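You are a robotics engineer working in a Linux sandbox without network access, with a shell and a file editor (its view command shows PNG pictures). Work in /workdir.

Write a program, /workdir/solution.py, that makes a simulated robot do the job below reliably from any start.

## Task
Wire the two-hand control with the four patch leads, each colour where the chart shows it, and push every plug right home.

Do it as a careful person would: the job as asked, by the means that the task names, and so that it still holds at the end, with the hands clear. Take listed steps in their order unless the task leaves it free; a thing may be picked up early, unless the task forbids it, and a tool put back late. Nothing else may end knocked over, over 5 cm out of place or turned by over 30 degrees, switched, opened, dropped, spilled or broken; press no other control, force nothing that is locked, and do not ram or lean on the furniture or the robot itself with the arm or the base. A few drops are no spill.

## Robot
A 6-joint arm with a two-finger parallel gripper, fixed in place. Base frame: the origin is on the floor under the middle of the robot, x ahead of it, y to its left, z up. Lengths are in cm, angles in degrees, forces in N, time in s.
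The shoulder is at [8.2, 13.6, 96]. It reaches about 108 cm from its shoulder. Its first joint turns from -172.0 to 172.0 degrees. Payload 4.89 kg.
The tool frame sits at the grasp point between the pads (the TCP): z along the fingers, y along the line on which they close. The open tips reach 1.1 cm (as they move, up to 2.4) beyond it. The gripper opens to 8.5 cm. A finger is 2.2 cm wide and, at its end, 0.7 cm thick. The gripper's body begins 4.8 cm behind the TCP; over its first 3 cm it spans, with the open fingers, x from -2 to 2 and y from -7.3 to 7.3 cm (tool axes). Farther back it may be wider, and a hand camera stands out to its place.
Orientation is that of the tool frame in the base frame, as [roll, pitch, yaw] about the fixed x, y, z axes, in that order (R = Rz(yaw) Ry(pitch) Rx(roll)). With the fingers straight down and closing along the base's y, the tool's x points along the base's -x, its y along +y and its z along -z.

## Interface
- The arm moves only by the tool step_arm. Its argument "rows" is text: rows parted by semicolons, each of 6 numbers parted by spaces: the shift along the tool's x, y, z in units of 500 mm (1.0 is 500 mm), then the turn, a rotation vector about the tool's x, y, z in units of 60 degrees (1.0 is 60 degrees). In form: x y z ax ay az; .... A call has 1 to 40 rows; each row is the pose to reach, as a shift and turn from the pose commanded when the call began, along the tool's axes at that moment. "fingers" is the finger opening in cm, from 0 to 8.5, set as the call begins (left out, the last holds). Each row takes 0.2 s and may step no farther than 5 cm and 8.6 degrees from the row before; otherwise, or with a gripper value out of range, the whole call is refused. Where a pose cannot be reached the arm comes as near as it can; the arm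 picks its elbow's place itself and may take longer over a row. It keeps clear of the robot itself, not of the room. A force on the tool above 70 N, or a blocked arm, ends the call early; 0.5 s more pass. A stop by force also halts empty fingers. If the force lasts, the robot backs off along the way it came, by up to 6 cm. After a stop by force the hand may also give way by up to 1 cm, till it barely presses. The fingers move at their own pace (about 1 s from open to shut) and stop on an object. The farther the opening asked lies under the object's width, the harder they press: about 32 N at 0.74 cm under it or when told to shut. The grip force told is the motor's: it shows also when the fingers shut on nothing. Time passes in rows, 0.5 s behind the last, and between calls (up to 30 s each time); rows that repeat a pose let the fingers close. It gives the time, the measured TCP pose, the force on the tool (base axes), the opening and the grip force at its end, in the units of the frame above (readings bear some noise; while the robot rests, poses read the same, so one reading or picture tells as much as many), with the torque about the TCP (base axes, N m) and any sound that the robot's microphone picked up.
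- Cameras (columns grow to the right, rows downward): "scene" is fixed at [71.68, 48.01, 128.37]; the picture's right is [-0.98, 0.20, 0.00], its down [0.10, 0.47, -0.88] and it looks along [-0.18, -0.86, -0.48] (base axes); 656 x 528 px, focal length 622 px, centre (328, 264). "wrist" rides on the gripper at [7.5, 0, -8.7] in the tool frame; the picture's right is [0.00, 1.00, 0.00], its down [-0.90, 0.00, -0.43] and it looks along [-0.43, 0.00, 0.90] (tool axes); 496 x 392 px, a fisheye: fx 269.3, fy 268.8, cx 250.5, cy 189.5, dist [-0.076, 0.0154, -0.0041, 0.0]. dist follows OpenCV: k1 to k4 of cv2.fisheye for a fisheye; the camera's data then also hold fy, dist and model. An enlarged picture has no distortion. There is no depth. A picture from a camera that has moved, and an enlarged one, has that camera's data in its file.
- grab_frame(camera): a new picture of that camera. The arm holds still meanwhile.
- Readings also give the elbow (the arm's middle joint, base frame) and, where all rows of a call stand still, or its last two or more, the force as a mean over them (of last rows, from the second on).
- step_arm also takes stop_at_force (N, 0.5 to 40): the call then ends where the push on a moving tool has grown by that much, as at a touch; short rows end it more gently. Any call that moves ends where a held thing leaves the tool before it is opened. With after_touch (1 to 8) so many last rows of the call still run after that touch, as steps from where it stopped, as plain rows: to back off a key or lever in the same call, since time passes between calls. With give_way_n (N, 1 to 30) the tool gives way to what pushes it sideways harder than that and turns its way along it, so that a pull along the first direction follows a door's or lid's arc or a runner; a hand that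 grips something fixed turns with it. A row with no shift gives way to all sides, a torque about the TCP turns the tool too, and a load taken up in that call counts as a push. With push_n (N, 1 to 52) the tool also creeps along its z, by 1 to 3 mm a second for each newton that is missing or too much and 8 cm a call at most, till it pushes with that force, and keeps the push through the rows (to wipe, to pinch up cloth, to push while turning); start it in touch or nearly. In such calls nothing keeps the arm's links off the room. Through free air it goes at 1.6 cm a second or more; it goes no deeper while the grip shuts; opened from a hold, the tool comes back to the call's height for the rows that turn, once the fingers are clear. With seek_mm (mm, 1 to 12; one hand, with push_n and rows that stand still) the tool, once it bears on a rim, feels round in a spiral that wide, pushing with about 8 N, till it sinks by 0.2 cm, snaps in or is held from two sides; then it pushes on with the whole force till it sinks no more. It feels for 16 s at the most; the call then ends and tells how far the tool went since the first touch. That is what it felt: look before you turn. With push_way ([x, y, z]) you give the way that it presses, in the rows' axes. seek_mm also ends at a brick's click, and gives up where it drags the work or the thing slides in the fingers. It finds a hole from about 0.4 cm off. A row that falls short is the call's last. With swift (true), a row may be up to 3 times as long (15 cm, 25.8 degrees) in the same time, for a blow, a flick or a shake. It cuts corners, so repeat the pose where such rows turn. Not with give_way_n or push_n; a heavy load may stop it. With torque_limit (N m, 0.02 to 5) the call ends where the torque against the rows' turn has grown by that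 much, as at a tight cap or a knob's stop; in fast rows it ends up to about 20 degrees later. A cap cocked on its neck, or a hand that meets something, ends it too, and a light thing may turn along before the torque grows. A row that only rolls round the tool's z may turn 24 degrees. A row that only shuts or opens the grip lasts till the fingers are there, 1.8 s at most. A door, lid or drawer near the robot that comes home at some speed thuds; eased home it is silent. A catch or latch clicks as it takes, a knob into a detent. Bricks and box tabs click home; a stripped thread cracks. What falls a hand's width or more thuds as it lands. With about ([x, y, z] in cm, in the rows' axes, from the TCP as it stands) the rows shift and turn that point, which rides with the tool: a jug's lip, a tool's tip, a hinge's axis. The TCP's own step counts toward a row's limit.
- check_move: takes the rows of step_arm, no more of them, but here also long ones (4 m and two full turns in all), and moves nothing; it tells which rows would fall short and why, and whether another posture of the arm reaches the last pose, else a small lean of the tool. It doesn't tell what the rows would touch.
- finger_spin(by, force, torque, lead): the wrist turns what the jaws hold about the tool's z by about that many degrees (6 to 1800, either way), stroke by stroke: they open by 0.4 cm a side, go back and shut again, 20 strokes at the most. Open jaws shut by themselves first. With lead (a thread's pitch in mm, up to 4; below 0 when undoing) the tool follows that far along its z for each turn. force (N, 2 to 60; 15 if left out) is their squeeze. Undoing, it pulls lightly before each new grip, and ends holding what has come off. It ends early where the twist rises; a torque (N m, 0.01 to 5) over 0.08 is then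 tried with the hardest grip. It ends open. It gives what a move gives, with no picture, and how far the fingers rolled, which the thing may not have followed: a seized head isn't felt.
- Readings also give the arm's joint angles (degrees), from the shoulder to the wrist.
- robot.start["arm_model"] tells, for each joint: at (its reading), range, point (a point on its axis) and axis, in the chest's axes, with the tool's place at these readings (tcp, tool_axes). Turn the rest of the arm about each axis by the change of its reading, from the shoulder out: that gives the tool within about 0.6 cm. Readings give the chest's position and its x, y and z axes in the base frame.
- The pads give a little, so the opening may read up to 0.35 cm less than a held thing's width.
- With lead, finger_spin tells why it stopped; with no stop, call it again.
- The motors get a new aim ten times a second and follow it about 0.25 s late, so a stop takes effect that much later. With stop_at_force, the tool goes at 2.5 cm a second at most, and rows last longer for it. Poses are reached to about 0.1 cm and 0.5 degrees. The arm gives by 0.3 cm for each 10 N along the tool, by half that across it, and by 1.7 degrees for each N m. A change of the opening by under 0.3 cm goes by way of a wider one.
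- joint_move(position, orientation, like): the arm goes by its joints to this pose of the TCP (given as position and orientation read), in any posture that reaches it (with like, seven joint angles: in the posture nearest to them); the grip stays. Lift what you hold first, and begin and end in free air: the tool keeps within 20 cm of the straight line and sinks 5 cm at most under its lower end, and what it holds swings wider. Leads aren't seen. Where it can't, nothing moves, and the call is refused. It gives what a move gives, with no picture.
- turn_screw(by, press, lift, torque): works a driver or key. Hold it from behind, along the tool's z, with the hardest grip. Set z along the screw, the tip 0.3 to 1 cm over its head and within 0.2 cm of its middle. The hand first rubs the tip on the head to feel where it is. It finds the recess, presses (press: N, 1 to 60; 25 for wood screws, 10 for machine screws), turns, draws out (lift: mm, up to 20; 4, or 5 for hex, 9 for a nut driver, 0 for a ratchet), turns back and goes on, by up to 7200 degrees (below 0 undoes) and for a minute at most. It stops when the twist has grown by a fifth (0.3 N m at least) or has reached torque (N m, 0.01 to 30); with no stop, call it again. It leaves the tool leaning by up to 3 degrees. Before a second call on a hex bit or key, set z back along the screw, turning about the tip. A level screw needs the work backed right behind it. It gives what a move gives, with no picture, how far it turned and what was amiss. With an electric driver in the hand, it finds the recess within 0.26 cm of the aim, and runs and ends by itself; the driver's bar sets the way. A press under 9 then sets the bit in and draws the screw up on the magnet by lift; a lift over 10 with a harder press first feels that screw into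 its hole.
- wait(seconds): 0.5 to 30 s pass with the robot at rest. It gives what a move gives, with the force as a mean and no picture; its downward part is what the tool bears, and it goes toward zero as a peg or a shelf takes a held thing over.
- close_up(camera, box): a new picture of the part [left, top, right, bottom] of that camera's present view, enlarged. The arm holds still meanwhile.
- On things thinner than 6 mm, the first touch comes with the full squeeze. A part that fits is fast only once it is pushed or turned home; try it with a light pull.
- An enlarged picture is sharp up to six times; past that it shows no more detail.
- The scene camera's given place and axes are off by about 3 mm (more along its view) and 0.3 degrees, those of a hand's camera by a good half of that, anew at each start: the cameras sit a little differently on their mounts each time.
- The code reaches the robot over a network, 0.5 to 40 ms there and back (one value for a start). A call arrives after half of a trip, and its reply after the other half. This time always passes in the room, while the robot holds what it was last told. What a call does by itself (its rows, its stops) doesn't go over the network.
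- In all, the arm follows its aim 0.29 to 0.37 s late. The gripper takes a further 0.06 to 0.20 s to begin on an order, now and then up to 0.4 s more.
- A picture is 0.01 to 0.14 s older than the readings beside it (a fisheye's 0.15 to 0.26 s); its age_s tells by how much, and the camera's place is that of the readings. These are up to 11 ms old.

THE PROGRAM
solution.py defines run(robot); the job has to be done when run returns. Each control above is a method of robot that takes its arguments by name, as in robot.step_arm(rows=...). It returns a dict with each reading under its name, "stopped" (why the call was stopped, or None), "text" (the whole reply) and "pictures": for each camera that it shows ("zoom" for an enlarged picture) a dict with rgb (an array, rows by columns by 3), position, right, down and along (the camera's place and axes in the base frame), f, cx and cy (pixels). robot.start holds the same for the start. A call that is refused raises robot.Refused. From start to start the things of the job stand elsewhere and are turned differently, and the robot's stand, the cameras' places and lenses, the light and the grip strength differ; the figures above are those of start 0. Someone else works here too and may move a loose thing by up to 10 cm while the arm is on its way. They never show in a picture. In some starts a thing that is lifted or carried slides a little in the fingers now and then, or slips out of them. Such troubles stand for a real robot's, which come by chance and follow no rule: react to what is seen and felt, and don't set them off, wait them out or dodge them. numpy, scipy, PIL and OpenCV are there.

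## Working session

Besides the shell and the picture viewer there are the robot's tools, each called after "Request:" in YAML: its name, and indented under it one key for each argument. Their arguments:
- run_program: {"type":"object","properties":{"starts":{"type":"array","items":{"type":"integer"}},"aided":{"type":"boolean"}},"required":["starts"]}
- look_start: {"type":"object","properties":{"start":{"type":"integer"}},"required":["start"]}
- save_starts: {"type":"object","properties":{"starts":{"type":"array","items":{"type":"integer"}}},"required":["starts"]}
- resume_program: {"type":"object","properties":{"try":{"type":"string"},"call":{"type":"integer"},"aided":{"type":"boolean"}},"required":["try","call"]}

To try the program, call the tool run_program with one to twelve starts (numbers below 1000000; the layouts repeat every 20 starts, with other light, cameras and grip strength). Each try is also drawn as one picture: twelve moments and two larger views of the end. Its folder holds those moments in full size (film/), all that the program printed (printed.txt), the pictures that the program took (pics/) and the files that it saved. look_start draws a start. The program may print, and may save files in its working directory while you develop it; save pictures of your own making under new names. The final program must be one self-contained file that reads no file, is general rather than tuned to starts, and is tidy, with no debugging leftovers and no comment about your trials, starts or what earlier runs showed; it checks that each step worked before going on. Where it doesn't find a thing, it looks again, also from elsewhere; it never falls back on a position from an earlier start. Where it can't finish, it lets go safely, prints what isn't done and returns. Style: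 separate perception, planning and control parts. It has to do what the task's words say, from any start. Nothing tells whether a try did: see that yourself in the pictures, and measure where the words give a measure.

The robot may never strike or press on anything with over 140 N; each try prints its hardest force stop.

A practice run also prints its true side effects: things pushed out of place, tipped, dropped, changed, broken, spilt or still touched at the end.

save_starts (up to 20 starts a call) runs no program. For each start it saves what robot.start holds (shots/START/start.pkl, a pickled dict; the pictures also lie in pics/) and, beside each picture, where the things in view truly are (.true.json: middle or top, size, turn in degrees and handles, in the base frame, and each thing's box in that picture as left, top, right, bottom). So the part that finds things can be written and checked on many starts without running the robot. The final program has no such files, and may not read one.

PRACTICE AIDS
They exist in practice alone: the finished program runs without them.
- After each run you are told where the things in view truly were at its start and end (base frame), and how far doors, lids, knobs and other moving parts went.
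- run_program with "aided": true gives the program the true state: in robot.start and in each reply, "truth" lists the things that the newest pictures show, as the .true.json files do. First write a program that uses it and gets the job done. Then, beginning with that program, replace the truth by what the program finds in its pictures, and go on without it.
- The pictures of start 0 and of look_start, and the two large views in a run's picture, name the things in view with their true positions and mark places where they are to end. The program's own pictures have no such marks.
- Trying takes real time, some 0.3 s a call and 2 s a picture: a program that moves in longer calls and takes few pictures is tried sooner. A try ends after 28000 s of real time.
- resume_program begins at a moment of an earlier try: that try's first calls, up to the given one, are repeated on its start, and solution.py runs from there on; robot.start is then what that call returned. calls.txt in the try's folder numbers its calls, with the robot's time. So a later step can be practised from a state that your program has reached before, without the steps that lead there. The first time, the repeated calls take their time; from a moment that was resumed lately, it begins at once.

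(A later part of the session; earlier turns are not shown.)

```bash
cd /workdir; cat src/1_head.py src/3_planning.py
```

```text
"""Wire the two-hand control with its four patch leads, as the chart shows.

Lengths are in cm, angles in degrees and forces in N.  Once the control panel is
found, everything is in the panel frame: the origin lies on the bench under the
middle of the socket face, x points into that face, y to the left and z up.
"""
import contextlib
import itertools
from dataclasses import dataclass

import cv2
import numpy as np
from scipy import ndimage
from scipy.optimize import least_squares
from scipy.spatial.transform import Rotation

X, Y, Z = np.eye(3)
COLOURS = ("red", "yellow", "blue", "black")

# The panel.  Sockets are numbered from left to right, as on the chart.
SOCKETS = np.array([[0.0, y, 4.2] for y in (16.0, 11.6, 6.8, 2.4, -2.4, -6.8, -11.6, -16.0)])
SOCKET_RADIUS = 0.73
BUTTON_SPAN, BUTTON_RADIUS = 27.6, 1.1
BUTTONS_MIDDLE = np.array([4.5, 0.0, 7.8])

# Fixed parts of the workplace, each as the low and the high corner of a box.
PANEL = np.array([[0.0, -18.4, 0.0], [7.5, 18.4, 7.0]])
PANEL_FITTINGS = np.array([[2.5, -15.5, 7.0], [6.5, 15.5, 9.6]])
RAIL = np.array([[1.7, -22.5, 0.0], [5.8, 22.5, 2.2]])
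SILL = np.array([[-150.0, -60.0, 22.5], [0.0, -45.0, 26.5]])
WALL = np.array([[-150.0, -90.0, -80.0], [60.0, -53.0, 150.0]])
BENCH_EDGE = -23.0

# The chart: a board that leans back, with a row of eight coloured dots.
CHART_DOT_HEIGHT, CHART_DOT_RADIUS = 14.5, 0.8
CHART_WIDTH, CHART_LENGTH, CHART_LEAN = 42.0, 29.7, 28.0
CHART_BEHIND = 23.0

# A plug, measured along its axis from the front of its body.
PLUG_RADIUS, PIN_LENGTH = 0.65, 1.8
PLUG_SIDES = {"body": ((-3.15, 0.65), (-0.2, 0.65), 14),        # (place, radius) twice, samples
              "shoulder": ((-3.55, 0.52), (-3.25, 0.63), 5),
              "boot": ((-4.5, 0.28), (-3.8, 0.385), 7)}
PLUG_RIMS = {"front": (-0.1, 0.65, 1, (26, 34, 42, 50, 58)),    # place, radius, facing, sample angles
             "back": (-3.6, 0.5, -1, (62, 68)),
             "end": (-4.6, 0.27, -1, (54, 62))}
GRIP_PLACE = -2.0

# The hand, in the tool frame.
FINGER_REACH, FINGER_HALF_WIDTH, FINGER_THICKNESS = 2.38, 1.1, 0.7
OPENING = 2.6


# ======================================================================================
# Geometry
# ======================================================================================

def unit(vector):
    vector = np.asarray(vector, float)
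    return vector / np.maximum(np.linalg.norm(vector, axis=-1, keepdims=True), 1e-12)


def turn(rotation_vector):
    """Matrix of a rotation vector given in degrees."""
    return Rotation.from_rotvec(np.asarray(rotation_vector, float), degrees=True).as_matrix()


def bearing(vector):
    return float(np.degrees(np.arctan2(vector[1], vector[0])))


def hand_axes(heading=0.0, pitch=0.0, roll=0.0):
    """Tool axes with the fingers down and the camera on the side away from `heading`.

    A positive pitch points the fingers ahead, a positive roll points them to the left.
    """
    return turn(heading * Z) @ turn(roll * X) @ turn(-pitch * Y) @ np.diag([-1.0, 1.0, -1.0])


def box_distance(points, box):
    return np.linalg.norm(np.maximum(np.maximum(box[0] - points, points - box[1]), 0), axis=-1)


@dataclass
class Pose:
    place: np.ndarray
    axes: np.ndarray

    def __call__(self, points):
        return np.asarray(points, float) @ self.axes.T + self.place

    def __matmul__(self, other):
        return Pose(self(other.place), self.axes @ other.axes)

    def inverse(self):
        return Pose(-self.place @ self.axes, self.axes.T)

    def shifted(self, shift):
        return Pose(self.place + shift, self.axes)

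    def turn_to(self, other):
        """Rotation vector, in this pose's axes, that leads to the other's axes."""
        return Rotation.from_matrix(self.axes.T @ other.axes).as_rotvec(degrees=True)

    def towards(self, other, share):
        return Pose(self.place + share * (other.place - self.place),
                    self.axes @ turn(share * self.turn_to(other)))


IDENTITY = Pose(np.zeros(3), np.eye(3))


@dataclass
class Plug:
    colour: str
    front: np.ndarray       # where the pin leaves the body
    axis: np.ndarray        # the way the pin points

    def at(self, place):
        return self.front + np.multiply.outer(place, self.axis)

    @property
    def middle(self):
        return self.at(GRIP_PLACE)

    @property
    def tip(self):
        return self.at(PIN_LENGTH)

    def carried(self, pose):
        return Plug(self.colour, pose(self.front), pose.axes @ self.axis)


# ======================================================================================
# Planning
# ======================================================================================

TRAVEL_HEIGHT = 14.0
STAND_OFF = 2.6         # from the pin's tip to the face, where the hold is checked
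TETHER = 26.0           # how far from its seated end a lead's other plug may be taken
TRAIL = 17.0            # how far behind a carried plug the other one is dragged
STATIONS = np.array([[-8, 24], [-8, -24], [8, -33], [8, 33], [-9, 0], [-16, 40], [-16, -38],
                     [-20, 12], [-20, -12], [8, 0], [20, 40], [20, -38]], float)


def hand_points(opening, camera):
    """Points on the hand's outside, in the tool frame."""
    half = opening / 2
    depths = np.r_[np.arange(-9.0, 2.0, 0.8), FINGER_REACH]
    wide = np.interp(depths, [-7.1, -2.6, -1.3, 1.3, FINGER_REACH],
                     [6.9, half + 3.0, half + 1.7, half + 1.5, half + FINGER_THICKNESS])
    thick = np.interp(depths, [-9.0, -7.5, -3.0, -1.3], [3.8, 2.0, 2.0, FINGER_HALF_WIDTH])
    linkage = [np.column_stack([a * thick, b * wide, depths])
               for a in (-1, 0, 1) for b in (-1, -0.7, 0.7, 1)]
    cube = np.array(list(itertools.product((-1, 0, 1), repeat=3)))
    return np.concatenate(linkage + [camera + [0.8, 0, -1.4] + 2.3 * cube,
                                     [-5.0, 0, -10.5] + cube * [1.3, 2.0, 2.5]])


class Workplace:
    """Knows which poses of the hand keep it and the arm clear of the fixed things."""

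    def __init__(self, start, frame, camera):
        model = start["arm_model"]
        joints, axes = np.array(model["point"]), np.array(model["axis"])
        self.shoulder = frame.inverse()(joints[0] + start["chest position"])
        self.hand_offset = (joints[6] - joints[0]) @ axes[1]
        self.upper_arm = np.linalg.norm(np.cross(joints[3] - joints[1], axes[1]))
        self.forearm = np.linalg.norm(np.cross(joints[4] - joints[3], axes[1]))
        self.wrist_link = abs((joints[6] - joints[5]) @ axes[5])
        self.hand_length = (model["tcp"] - joints[5]) @ axes[6]
        self.camera = camera
        self.chart = None
        self.seated = set()

    def place_chart(self, dots):
        axes = turn(bearing(np.cross(dots[0] - dots[-1], Z)) * Z) @ turn(CHART_LEAN * Y)
        self.chart = Pose(dots.mean(0) - axes[:, 2] * CHART_DOT_HEIGHT / axes[2, 2], axes)

    def is_open_bench(self, point, eye):
        """Whether the line of sight to this point ends on the bench, and not on the chart."""
        near, far = self.chart.inverse()([eye, point])
        crossing = near + (far - near) * near[0] / (near[0] - far[0])
        on_chart = near[0] < 0 < far[0] and abs(crossing[1]) < CHART_WIDTH / 2
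        return not on_chart and point[0] > BENCH_EDGE - 3 and point[1] > WALL[1, 1]

    def arm_heading(self, pose):
        outward = pose(-self.hand_length * Z) - self.shoulder
        return bearing(outward) - np.degrees(np.arcsin(min(self.hand_offset / np.hypot(*outward[:2]), 1)))

    def wrist_turn(self, pose):
        """How far the last joint is from the middle of its range."""
        return (bearing(pose.axes[:, 1]) - 90 - self.arm_heading(pose) + 180) % 360 - 180

    def arm_points(self, pose):
        """Points on the middle lines of wrist and forearm, or None if out of reach."""
        forward, left, _ = turn(self.arm_heading(pose) * Z).T
        top = pose(-self.hand_length * Z)
        wrist = top + self.wrist_link * unit(np.cross(left, pose.axes[:, 2])) - self.hand_offset * left
        stretch = wrist - self.shoulder
        span = np.linalg.norm(stretch)
        if not 16 < span < self.upper_arm + self.forearm - 1.5 or abs(self.wrist_turn(pose)) > 163:
            return None
        rise = np.arctan2(stretch[2], stretch @ forward) + np.arccos(
            (span ** 2 + self.upper_arm ** 2 - self.forearm ** 2) / (2 * span * self.upper_arm))
        elbow = self.shoulder + self.upper_arm * (np.cos(rise) * forward + np.sin(rise) * Z)
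        return np.concatenate([np.linspace(pose(-11 * Z), top, 5), np.linspace(wrist, elbow, 14),
                               [wrist - 2 * left]])

    def allows(self, pose, opening=OPENING, margin=0.3):
        arm = self.arm_points(pose)
        if arm is None:
            return False
        hand = pose(hand_points(opening, self.camera))
        for points, room in ((arm, 5.6), (hand, 1.5)):
            if min(box_distance(points, box).min() for box in (SILL, WALL)) < room:
                return False
            board = np.array([[0, -CHART_WIDTH / 2, 0], [15, CHART_WIDTH / 2, CHART_LENGTH]])
            if self.chart is not None and box_distance(self.chart.inverse()(points), board).min() < room:
                return False
        plugs = [SOCKETS[k] + [[-4.2, -0.6, -0.6], [0, 0.6, 0.6]] for k in self.seated]
        return all(box_distance(hand, box).min() >= margin for box in [PANEL, PANEL_FITTINGS, RAIL] + plugs)

    def route(self, here, there):
        """Waypoints to `there` that turn the wrist the way its range allows."""
        swing = self.wrist_turn(there) - self.wrist_turn(here)
        if abs(swing) < 100:
            return [there]
        return [Pose((here.place + there.place) / 2, turn(swing / 2 * Z) @ here.axes), there]

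    def camera_pose(self, eye, heading=0.0, pitch=0.0):
        """The hand's pose that puts its camera at `eye`."""
        axes = hand_axes(heading, pitch)
        return Pose(np.asarray(eye, float) - axes @ self.camera, axes)

    def survey_pose(self, spot):
        for back, height, pitch in ((0, 33, -8), (3, 38, -3), (9, 38, 8), (16, 38, 18)):
            pose = self.camera_pose([spot[0] - back, np.clip(spot[1], -33, 45), height], 0, pitch)
            if self.allows(pose, margin=1.0):
                return pose
        return None

    def stereo_poses(self, plug):
        """Two poses that show the plug from its left and from its right, or None."""
        own = bearing(plug.axis)
        side = unit(np.cross(Z, plug.axis))
        for (height, back, pitch), heading in itertools.product(
                ((19, 3, 0), (23, 4, 0), (22, 9, 10), (27, 12, 12)), (own, 0.7 * own, 0.4 * own, 0)):
            eye = plug.middle + height * Z - back * turn(heading * Z) @ X
            poses = [self.camera_pose(eye + sign * 0.3 * height * side, heading, pitch) for sign in (1, -1)]
            if all(self.allows(pose, margin=1.0) for pose in poses) \
                    and abs(self.wrist_turn(poses[0]) - self.wrist_turn(poses[1])) < 90:
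                return poses
        return None


@dataclass
class Grasp:
    pose: Pose
    opening: float
    cost: float
    fit_to_insert: bool     # else it only serves to move the plug to a better place

    @property
    def hover(self):
        return self.pose.shifted(-3.0 * self.pose.axes[:, 2])


def grasp_options(plug):
    """All ways to take the plug across its body, the most wanted first."""
    slope = float(np.degrees(np.arcsin(plug.axis[2])))
    options = []
    for place, pitch, roll, skew, play, shallow in itertools.product(
            (GRIP_PLACE, -2.5, -1.6, -0.8, -3.2), (0, 10, 20, 30, -15, -30), (0, -6, 6, -11, 11),
            (0, -15, 15, -30, 30), (1.3, 0.6), (False, True)):
        opening = 2 * PLUG_RADIUS + play + 2.6 * np.tan(np.radians(abs(skew)))
        point = plug.at(place)
        axes = hand_axes(bearing(plug.axis) + skew, np.clip(slope + pitch, -35, 30), roll)
        sag = FINGER_HALF_WIDTH * abs(axes[2, 0]) + (opening / 2 + FINGER_THICKNESS) * abs(axes[2, 1])
        depth = min((max(point[2], PLUG_RADIUS) - 0.09 - sag) / -axes[2, 2], 0.56)
        tilt = np.degrees(np.arcsin(-plug.axis @ axes[:, 2]))
        corner = 0.6 * FINGER_HALF_WIDTH * np.tan(np.radians(abs(tilt)))
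        if shallow:
            depth = min(depth, 0.22 - corner)
        if depth + corner < 0.15:
            continue
        fit_to_insert = -2.6 < place < -1.5 and -21 < tilt < 8
        cost = (abs(place - GRIP_PLACE) + abs(pitch) / 15 + abs(roll) / 15 + abs(skew) / 10
                + 0.5 * (play < 1) + 4 * (0.56 - min(depth + corner, 0.56)) + 3 * (not fit_to_insert))
        pose = Pose(point - (FINGER_REACH - depth) * axes[:, 2], axes)
        options.append(Grasp(pose, opening, cost, fit_to_insert))
    return sorted(options, key=lambda grasp: grasp.cost)


def hindrance(grasp, plug, clutter):
    """A cost for what lies where the fingers come down and close."""
    asides = np.arange(PLUG_RADIUS + 0.12, grasp.opening / 2 + FINGER_THICKNESS + 0.1, 0.15)
    points = grasp.pose(np.stack(np.meshgrid(
        np.linspace(-1.15, 1.15, 12), np.r_[asides, -asides],
        FINGER_REACH - np.array([0.1, 1.2, 1.7, 2.2, 2.8, 3.4, 4.0, 4.6])), -1).reshape(-1, 3))
    offsets = points - plug.front
    radial = offsets - np.outer(offsets @ plug.axis, plug.axis)
    filled = clutter.fills(points) & (np.linalg.norm(radial[:, :2], axis=1) > PLUG_RADIUS + 0.1)
    below, above = np.sum(filled & (radial[:, 2] < -0.2)), np.sum(filled & (radial[:, 2] > 0.5))
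    return min(0.5 * below, 5.0) + min(0.5 * above, 6.0) + 0.03 * (below + above)


def plan_grasp(plug, clutter, workplace):
    """The best grasp that is clear of the fixed things, or None."""
    best = None
    for grasp in grasp_options(plug):
        if best is not None and grasp.cost >= best.cost:
            break
        way = [grasp.pose] + [grasp.hover.shifted(rise * Z) for rise in (0, 4, 8, 12)]
        if all(workplace.allows(pose, grasp.opening) for pose in way):
            grasp.cost += hindrance(grasp, plug, clutter)
            if best is None or grasp.cost < best.cost:
                best = grasp
    return best


def order_of_leads(wiring, places):
    """Those that lie near their sockets first; the longest link last, to lie on top."""
    def distance(colour):
        goal = SOCKETS[wiring[colour]].mean(0)
        return np.linalg.norm(places[colour][:2] - goal[:2]) if colour in places else np.inf

    longest = max(wiring, key=lambda colour: np.ptp(wiring[colour]))
    return sorted(wiring, key=lambda colour: (colour == longest, distance(colour)))


def plan_first_end(plugs, sockets, seated):
    """For each plug the socket that suits it as the lead's first end, the best pair first.

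    The other plug stays or trails behind.  It should not come to lie under a seated lead,
    and the lead should not be crossed.
    """
    def cost(plug, number):
        own, goal = plug.middle[1], SOCKETS[number, 1]
        other = next((p.middle[1] for p in plugs if p is not plug), own)
        trailing = np.clip(other, goal - TRAIL, goal + TRAIL)
        crowding = sum(max(7 - abs(trailing - SOCKETS[k, 1]), 0) for k in [number, *seated])
        passed_over = (other - own) * (other - goal) < 0
        twisted = (other - goal) * (SOCKETS[sockets, 1].mean() - goal) < 0
        return crowding + 5 * passed_over + 3 * twisted + 0.1 * abs(own - goal)

    pairs = [(plug, min(sockets, key=lambda number: cost(plug, number))) for plug in plugs]
    return sorted(pairs, key=lambda pair: cost(*pair))


def levelling_pitch(held):
    """The hand's pitch at which the held plug is level."""
    return float(np.degrees(np.arctan2(held.axis[2], -held.axis[0])))


def pose_at_socket(held, socket, gap):
    """The hand's pose that holds the pin square before the socket, `gap` from the face."""
    axes = hand_axes(0, levelling_pitch(held))
    return Pose(socket - gap * X - axes @ held.tip, axes)


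def is_fit_to_insert(held, socket, workplace):
    """Whether the plug is held firmly, and so that it can go right home."""
    gripped = -held.front[0] / held.axis[0]
    deepest = held.at(gripped + np.array([-0.6, 0.6]))[:, 2].min()
    return (-20 < levelling_pitch(held) < 28 and -3.1 < gripped < -1.3 and deepest < FINGER_REACH
            and workplace.allows(pose_at_socket(held, socket, -PIN_LENGTH), 2 * PLUG_RADIUS, 0.15))


def plan_carry(here, goal, workplace, trailing):
    """Waypoints from a grasp to `goal`, over the seated leads.

    If the lead's other end is `trailing`, and the way is long, the hand rises till the
    lead's loop is off the bench, and draws that end out from beside the panel.
    """
    far = trailing and (np.linalg.norm(goal.place - here.place) > 16 or here.place[0] > -3)
    height = max(21.0 if far else 11.0 if trailing else 15.0, here.place[2] + 5)
    backward = unit(here.axes[:, 0] * [1, 1, 0]) * (4 if far else 1)
    lifted = here.shifted(-2 * here.axes[:, 2])
    raised = Pose(np.r_[(lifted.place + backward)[:2], height], here.axes)
    if not all(workplace.allows(lifted.towards(raised, share), 2 * PLUG_RADIUS) for share in (0.2, 0.4, 0.7)):
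        raised = Pose(np.r_[lifted.place[:2], height], here.axes)
    above = Pose(np.r_[goal.place[:2] - [4 if far else 1, 0], min(height, 16.0)], goal.axes)
    return [lifted, raised] + workplace.route(raised, above) + [goal.shifted(3 * Z), goal]


def plan_lay_down(held, here, overview, workplace, anchor):
    """The hand's pose that lays the held plug on bare bench, easy to take again, or None."""
    clutter = Clutter([overview])
    best, best_cost = None, np.inf
    for x, y, heading in itertools.product((-7, -10, -13), range(-28, 33, 2), (0, -40, 40)):
        spot = np.array([x, y, PLUG_RADIUS])
        if anchor is not None and not 5 < np.linalg.norm(spot - anchor) < TETHER:
            continue
        ground = plane_grid(spot - 0.3 * Z, *turn(heading * Z).T[:2], 4, 2.4, 0.3).reshape(-1, 3)
        cost = (200 * clutter.fills(ground).mean() + 20 * np.mean(~overview.shows(ground))
                + np.linalg.norm(spot - here.place) + abs(heading) / 15)
        axes = hand_axes(heading, np.clip(levelling_pitch(held), -25, 25))
        pose = Pose(spot - axes @ held.middle, axes)
        if cost < best_cost and workplace.allows(pose) \
                and workplace.allows(Pose(spot + 1.8 * Z, hand_axes(heading)), margin=1.2):
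            best, best_cost = pose, cost
    return best


def plan_draw_out(here, goal):
    """Waypoints that lift a whole lead by one plug and lay its other end beside the panel."""
    beside = np.sign(here.place[1]) * (PANEL[1, 1] + 8)
    places = ((-9, here.place[1], 12), (-9, here.place[1], 42), (-9, beside, 42), (-9, beside, 30),
              (-8, goal.place[1], 14))
    return [Pose(np.array(place, float), goal.axes) for place in places] + [goal.shifted(3 * Z), goal]
```

```bash
cd /workdir; cat src/4_control.py
```

```text
# ======================================================================================
# Control
# ======================================================================================

class Setback(Exception):
    """A step did not work; the hand is to let go, and the step to be begun anew."""


class Arm:
    """Moves the hand along waypoints that are given in `frame`."""

    def __init__(self, robot):
        self.robot = robot
        self.frame = IDENTITY
        self.reading = robot.start

    @property
    def pose(self):
        axes = Rotation.from_euler("xyz", self.reading["orientation"], degrees=True).as_matrix()
        return self.frame.inverse() @ Pose(np.array(self.reading["position"], float), axes)

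    @property
    def holds_plug(self):
        return abs(self.reading["grip_width"] - 2 * PLUG_RADIUS) < 0.35 and self.reading["finger_force"] > 5

    def follow(self, waypoints, speed=20.0, rest=2, **options):
        """Go through the waypoints and rest for some rows; False if something stopped it."""
        poses = [self.pose]
        for goal in waypoints:
            last = poses[-1]
            steps = int(max(np.linalg.norm(goal.place - last.place) / (0.2 * speed),
                            np.linalg.norm(last.turn_to(goal)) / 8.0)) + 1
            poses += [last.towards(goal, k / steps) for k in range(1, steps + 1)]
        poses += rest * poses[-1:]
        for first in range(0, len(poses) - 1, 40):
            origin = poses[first]
            rows = (np.r_[origin.inverse()(pose.place) / 50, origin.turn_to(pose) / 60]
                    for pose in poses[first + 1:first + 41])
            self.reading = self.robot.step_arm(
                rows=";".join(" ".join(f"{value:.6f}" for value in row) for row in rows), **options)
            options.pop("fingers", None)
            if self.reading["stopped"]:
                return False
        return True

    def settle(self, goal):
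        """Close what is left of the way to the goal."""
        for _ in range(3):
            if np.linalg.norm(goal.place - self.pose.place) > 0.05:
                self.follow([goal], speed=6, rest=1)

    def feel(self, shift, force, speed):
        """Shift the hand till it meets that force; True if it did."""
        return not self.follow([self.pose.shifted(shift)], speed, rest=0, stop_at_force=force)

    def set_fingers(self, opening):
        self.follow([self.pose], rest=1, fingers=round(float(opening), 2))

    def seek(self, way):
        """Let the hand feel round for the hole while it presses along `way`."""
        self.follow([self.pose], push_n=16, seek_mm=6,
                    push_way=[round(float(value), 3) for value in way @ self.pose.axes])


class Cameras:
    """Takes pictures and hands them out as views in the arm's frame."""

    def __init__(self, robot, arm):
        self.robot, self.arm = robot, arm
        self.lens = View(robot.start["pictures"]["wrist"], arm.pose)
        self.mount_error = IDENTITY

    def scene(self):
        return View(self.robot.grab_frame(camera="scene")["pictures"]["scene"], self.arm.frame)

    def wrist(self):
        return self._from_hand(self.robot.grab_frame(camera="wrist")["pictures"]["wrist"])

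    def close_up(self, points, margin):
        """An enlarged wrist picture of the points and of `margin` round them."""
        local = self.arm.pose.inverse()(points)
        pixels = self.lens.project(local)
        size = np.array(self.lens.rgb.shape[1::-1])
        spare = margin * self.lens.focal[0] / np.linalg.norm(local.mean(0) - self.lens.pose.place)
        half = np.clip(np.ptp(pixels, axis=0).max() / 2 + spare, 40, size.min() / 2 - 1)
        middle = np.clip((pixels.min(0) + pixels.max(0)) / 2, half, size - half)
        box = [int(value) for value in np.r_[middle - half, middle + half]]
        return self._from_hand(self.robot.close_up(camera="wrist", box=box)["pictures"]["zoom"])

    def _from_hand(self, picture):
        return View(picture, self.arm.frame, self.mount_error, self.arm.pose)


class Job:
    """The wiring job, step by step."""

    def __init__(self, robot):
        self.robot = robot
        self.arm = Arm(robot)
        self.cameras = Cameras(robot, self.arm)
        self.workplace = None
        self.wiring = {}        # colour: its two sockets
        self.places = {}        # colour: where to look first for a loose plug
        self.home = set()       # sockets whose plug was seen to be right home
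        self.overview = None    # the last view of the bench from above
        self.held = None        # the plug in the fingers, in the tool frame

    # ------------------------------------------------------------------ getting about

    def travel(self, goal, opening=OPENING):
        """Take the empty hand to the goal, over everything that is on the bench."""
        here = self.arm.pose
        lifted, above = (pose.shifted(max(TRAVEL_HEIGHT - pose.place[2], 0) * Z) for pose in (here, goal))
        if here.place[2] < TRAVEL_HEIGHT - 3:
            self.arm.follow([lifted], speed=12, rest=0)
        changed = abs(self.arm.reading["grip_width"] - opening) > 0.15
        fingers = {"fingers": round(float(opening), 2)} if changed else {}
        if not self.arm.follow([lifted] + self.workplace.route(lifted, above) + [goal], **fingers):
            raise Setback(f"the arm was stopped on its way ({self.arm.reading['stopped']})")

    def let_go(self):
        """Set down what the hand holds, open it and draw it back."""
        self.held = None
        if self.arm.reading["finger_force"] > 5:
            if self.arm.reading["grip_width"] > 0.2:
                self.arm.feel((FINGER_REACH - self.arm.pose.place[2]) * Z, force=4, speed=2)
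            self.arm.set_fingers(max(OPENING, min(self.arm.reading["grip_width"] + 0.8, 8.5)))
        if self.arm.pose.place[2] < TRAVEL_HEIGHT:
            self.arm.follow([self.arm.pose @ Pose(-3 * Z, np.eye(3))], speed=8, rest=0)

    # ------------------------------------------------------------------ taking bearings

    def set_frame(self, frame):
        self.arm.frame = frame
        self.workplace = Workplace(self.robot.start, frame, self.cameras.lens.pose.place)

    def views_of_the_room(self):
        yield from (View(picture) for picture in self.robot.start["pictures"].values())
        self.arm.follow([Pose(np.r_[self.arm.pose.place[:2], 116], self.arm.pose.axes)])
        for heading in (-40, -10, 20, 50):
            self.arm.follow([Pose(turn(heading * Z) @ [42, 0, 116], hand_axes(heading, 15))])
            yield self.cameras.wrist()
            yield self.cameras.scene()

    def locate_panel(self):
        """Find the panel by its buttons, then exactly by its sockets."""
        for view in self.views_of_the_room():
            frame = find_panel(view)
            if frame is not None and self.measure_panel(frame):
                return
            self.arm.frame = IDENTITY
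        raise Setback("the control panel was not found")

    def measure_panel(self, frame):
        """Refine the frame, and the hand camera's mount, from several views of the sockets."""
        self.set_frame(frame)
        sightings = []
        for eye, heading, pitch in (((-22, 0, 23), 0, 26), ((-17, 16, 20), -35, 30),
                                    ((-11, 6, 24), 0, 2), ((-11, -6, 24), 0, 2),
                                    ((-17, -16, 20), 35, 30)):
            self.travel(self.workplace.camera_pose(eye, heading, pitch))
            aim = eye[1] - eye[0] * np.tan(np.radians(heading))
            sightings += find_sockets(self.cameras.close_up(SOCKETS[abs(SOCKETS[:, 1] - aim) < 17], 3), 2.0)
        if len(sightings) < 14:
            return False
        correction, mount_error, agreeing = calibrate(sightings)
        if agreeing < 0.8 * len(sightings):
            return False
        self.set_frame(frame @ correction)
        self.cameras.mount_error = mount_error
        return True

    def views_of_the_chart(self):
        for eye, pitch in (((-12, 0, 40), 36), ((-10, 12, 38), 36), ((-10, -12, 38), 36), ((-20, 0, 32), 48)):
            self.travel(self.workplace.camera_pose(eye, 0, pitch))
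            yield self.cameras.wrist()
            yield self.cameras.scene()

    def study_chart(self):
        for view in self.views_of_the_chart():
            chart = read_chart(view)
            if chart is not None:
                colours, dots = chart
                self.wiring = {name: [k for k, c in enumerate(colours) if c == name] for name in COLOURS}
                self.workplace.place_chart(dots)
                print("The chart shows, from left to right:", ", ".join(colours))
                return
        raise Setback("the chart could not be read")

    # ------------------------------------------------------------------ finding plugs

    def survey(self, spot, colours):
        """What looks like loose plugs of these colours from above the spot, as (merit, plug)."""
        pose = self.workplace.survey_pose(spot)
        if pose is None:
            return []
        self.travel(pose)
        view = self.overview = self.cameras.wrist()
        grid, maps = top_view(view, np.r_[spot[:2], PLUG_RADIUS], 24, self.workplace.seated)
        return [(merit, plug) for colour in colours for merit, plug in spot_plugs(grid, maps[colour], colour)
                if self.workplace.is_open_bench(plug.middle, view.pose.place)]

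    def find_leads(self):
        for spot in STATIONS[:5]:
            missing = [colour for colour in COLOURS if colour not in self.places]
            for merit, plug in self.survey(spot, missing) if missing else []:
                if merit > PLAIN_MERIT:
                    self.places.setdefault(plug.colour, plug.middle)

    def search(self, colour, count):
        """Look from one place after another; yields lists of up to `count` likely plugs.

        Those that show plainly come as they are seen, the doubtful ones at the end.
        """
        expected = self.places.get(colour, STATIONS[4])[:2]
        doubtful, looks = [], 0
        for spot in [expected] + sorted(STATIONS, key=lambda s: np.linalg.norm(s - expected)):
            seen = self.survey(spot, [colour])
            if seen and seen[0][0] > PLAIN_MERIT - 0.07:
                all_plain = sum(merit > PLAIN_MERIT for merit, _ in seen) >= count
                if np.linalg.norm(seen[0][1].middle[:2] - spot) > (16 if all_plain else 5):
                    seen = self.survey(seen[0][1].middle, [colour]) or seen
            doubtful += seen
            if seen and seen[0][0] > PLAIN_MERIT:
                yield [plug for merit, plug in seen[:count] if merit > PLAIN_MERIT - 0.07]
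                looks += 1
                if looks == 3:
                    break
        for plug in distinct_plugs(doubtful)[:4]:
            yield [plug]

    def examine(self, guess):
        """The plug's exact pose and the best grasp for it, or None."""
        poses = self.workplace.stereo_poses(guess)
        if poses is None:
            return None
        views = []
        for pose in poses:
            self.travel(pose)
            views.append(self.cameras.close_up(guess.at([-4.0, 1.0]), 4.0))
        plug = measure_loose_plug(views, guess, self.workplace.seated)
        grasp = plug and plan_grasp(plug, Clutter(views), self.workplace)
        return grasp and (plug, grasp)

    def choose(self, colour):
        """The plug of this colour to take next, its grasp and its socket, or None."""
        sockets = [k for k in self.wiring[colour] if k not in self.workplace.seated]
        for guesses in self.search(colour, len(sockets)):
            choices = []
            for guess, number in plan_first_end(guesses, sockets, self.workplace.seated):
                found = self.examine(guess)
                if found:
                    choices.append((*found, number))
                    if found[1].cost < 5:
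                        break
            if choices:
                return min(choices, key=lambda choice: choice[1].cost)
        return None

    # ------------------------------------------------------------------ handling a plug

    def look_at_hold(self, also=(), touch=None):
        """See anew how the plug lies in the fingers; gives the view."""
        if not self.arm.holds_plug:
            raise Setback("the plug is not in the fingers")
        view = self.cameras.close_up([*self.arm.pose(self.held.at([-5.0, PIN_LENGTH])), *also], 0.8)
        seen = measure_held_plug(view, self.held, touch)
        if seen is None:
            raise Setback("the plug does not lie properly in the fingers")
        self.held = seen
        return view

    def pick_up(self, plug, grasp):
        self.travel(grasp.hover, grasp.opening)
        self.arm.settle(grasp.hover)
        if self.arm.feel(grasp.pose.place - self.arm.pose.place, force=6, speed=2) \
                and np.linalg.norm(grasp.pose.place - self.arm.pose.place) > 0.4:
            raise Setback("the fingers met something beside the plug")
        self.arm.set_fingers(0)
        lying = plug.carried(self.arm.pose.inverse())
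        axis = unit(lying.axis * [1, 0, 1])
        self.held = Plug(plug.colour, lying.middle * [1, 0, 1] - GRIP_PLACE * axis, axis)
        self.look_at_hold()

    def carry(self, waypoints):
        arrived = self.arm.follow(waypoints, speed=11)
        self.places[self.held.colour] = self.arm.pose.place - 3 * X
        if not self.arm.holds_plug:
            raise Setback("the plug slipped out of the fingers")
        if not arrived:
            raise Setback(f"the hand was stopped with the plug ({self.arm.reading['stopped']})")

    def lay_down(self):
        """Put the held plug where it can be taken again with a good grip."""
        anchor = next((SOCKETS[k] for k in self.wiring[self.held.colour] if k in self.workplace.seated), None)
        goal = plan_lay_down(self.held, self.arm.pose, self.overview, self.workplace, anchor)
        if goal is not None:
            self.carry(plan_carry(self.arm.pose, goal.shifted(1.5 * Z), self.workplace, trailing=False))
        self.let_go()

    def press_in(self):
        """Press the pin ahead till it goes no deeper; True unless it stayed on the face."""
        depth = self.arm.pose(self.held.tip)[0]
        for force in (12, 15, 18, 18):
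            self.arm.feel((PIN_LENGTH - depth + 0.55) * X, force, speed=0.7)
            before, depth = depth, self.arm.pose(self.held.tip)[0]
            if not self.arm.holds_plug or not max(0.3, before + 0.06) < depth < PIN_LENGTH + 0.2:
                break
        return depth > 0.8

    def insert(self, number):
        """From the stand-off, line the pin up with the socket and push it in."""
        touch = None
        for attempt in range(4):
            view = self.look_at_hold(also=[SOCKETS[number]], touch=touch)
            seen = find_socket(view, SOCKETS[number], 0.3, between_fingers=True)
            socket = SOCKETS[number] if seen is None else seen
            if not is_fit_to_insert(self.held, socket, self.workplace):
                raise Setback("the plug has slid in the fingers")
            for gap in (1.4, 0.8, 0.4):
                self.arm.follow([pose_at_socket(self.held, socket, gap)], speed=6, rest=1)
            if attempt >= 2:
                self.arm.seek(X)
            if self.press_in() or not self.arm.holds_plug:
                return
            touch = self.arm.pose
            self.arm.follow([touch.shifted(-STAND_OFF * X)], speed=5)
        raise Setback("the pin did not find the socket")

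    def release(self):
        self.held = None
        self.arm.set_fingers(OPENING)

    def inspect(self, number, colour):
        """The plug in this socket as seen from above."""
        socket = SOCKETS[number]
        for back, aside in ((3.5, 0), (6, 4), (6, -4)):
            self.travel(self.workplace.camera_pose(socket + [-back, aside, 21], 0, -18))
            plug = measure_seated_plug(self.cameras.close_up([socket - 6 * X, socket], 1.2), colour, socket)
            if plug is not None:
                return plug
        self.workplace.seated.discard(number)
        self.places[colour] = socket - 8 * X
        raise Setback(f"no plug is seen in socket {number + 1}")

    def regrip(self, plug):
        """Take hold of a plug that sticks in its socket."""
        pose = Pose(plug.at(GRIP_PLACE - 0.2) + (FINGER_REACH - 0.6) * Z, hand_axes())
        self.travel(pose.shifted(3 * Z))
        self.arm.feel(pose.place - self.arm.pose.place, force=6, speed=2)
        self.arm.set_fingers(0)
        if not self.arm.holds_plug:
            self.release()
            raise Setback("the fingers did not get hold of the plug in its socket")
        self.held = plug.carried(self.arm.pose.inverse())

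    def confirm(self, number, colour):
        """See that the plug is right home, and push it on if it is not."""
        self.home.discard(number)
        self.workplace.seated.add(number)
        for allowance in (0.08, 0.12, 0.15):
            plug = self.inspect(number, colour)
            if plug.front[0] > -allowance:
                self.home.add(number)
                return
            self.regrip(plug)
            self.press_in()
            self.release()

    # ------------------------------------------------------------------ the job

    def seat(self, number):
        colour = self.held.colour
        self.insert(number)
        self.release()
        self.confirm(number, colour)

    def draw_out(self, number, colour):
        """Free a lead's loose end: unplug the other, lift the whole lead and plug it in again."""
        self.regrip(self.inspect(number, colour))
        self.home.discard(number)
        self.workplace.seated.discard(number)
        goal = pose_at_socket(self.held, SOCKETS[number], STAND_OFF)
        self.arm.follow([goal], speed=2)
        if self.arm.holds_plug:
            self.carry(plan_draw_out(self.arm.pose, goal))
            self.seat(number)
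        else:
            self.release()
            self.confirm(number, colour)

    def plug_one_end(self, colour):
        anchors = [k for k in self.wiring[colour] if k in self.workplace.seated]
        choice = self.choose(colour)
        if choice is None:
            if anchors:
                self.draw_out(anchors[0], colour)
            raise Setback("no loose plug was found where the hand can take it")
        plug, grasp, number = choice
        self.places[colour] = plug.middle
        self.pick_up(plug, grasp)
        if not is_fit_to_insert(self.held, SOCKETS[number], self.workplace):
            self.lay_down()
            return
        goal = pose_at_socket(self.held, SOCKETS[number], STAND_OFF)
        self.carry(plan_carry(self.arm.pose, goal, self.workplace, trailing=not anchors))
        self.seat(number)
        self.places[colour] = np.array([-7.0, 0.4 * goal.place[1] + 0.6 * plug.middle[1]])

    def attempt(self, step, colour, *arguments):
        """Do one step for a lead; after a setback, free the hand."""
        try:
            step(*arguments, colour)
        except (Setback, self.robot.Refused) as trouble:
            print(f"Lead {colour}: {trouble}.")
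            lifted = self.held is not None and self.arm.pose(self.held.middle)[2] > 2.5
            with contextlib.suppress(Setback, self.robot.Refused):
                if lifted and self.arm.holds_plug:
                    self.lay_down()
            self.let_go()

    def wire(self):
        self.locate_panel()
        self.study_chart()
        self.find_leads()
        order = order_of_leads(self.wiring, self.places)
        for _ in range(3):
            for colour in order:
                for _ in range(7):
                    if not self.workplace.seated.issuperset(self.wiring[colour]):
                        self.attempt(self.plug_one_end, colour)
            for number in sorted(self.workplace.seated):
                self.attempt(self.confirm, next(c for c in order if number in self.wiring[c]), number)
            if len(self.home) == len(SOCKETS):
                return

    def stand_clear(self):
        self.let_go()
        if self.arm.frame is not IDENTITY:
            self.travel(Pose(np.array([-14.0, 0.0, 28.0]), hand_axes()))


def run(robot):
    job = Job(robot)
    for step in (job.wire, job.stand_clear):
        try:
            step()
        except (Setback, robot.Refused) as trouble:
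            print(f"Stopped: {trouble}.")
    missing = [number + 1 for number in range(len(SOCKETS)) if number not in job.home]
    print(f"Not done: no plug is right home in sockets {missing}, counted from the left." if missing
          else "All eight plugs are right home.")
```

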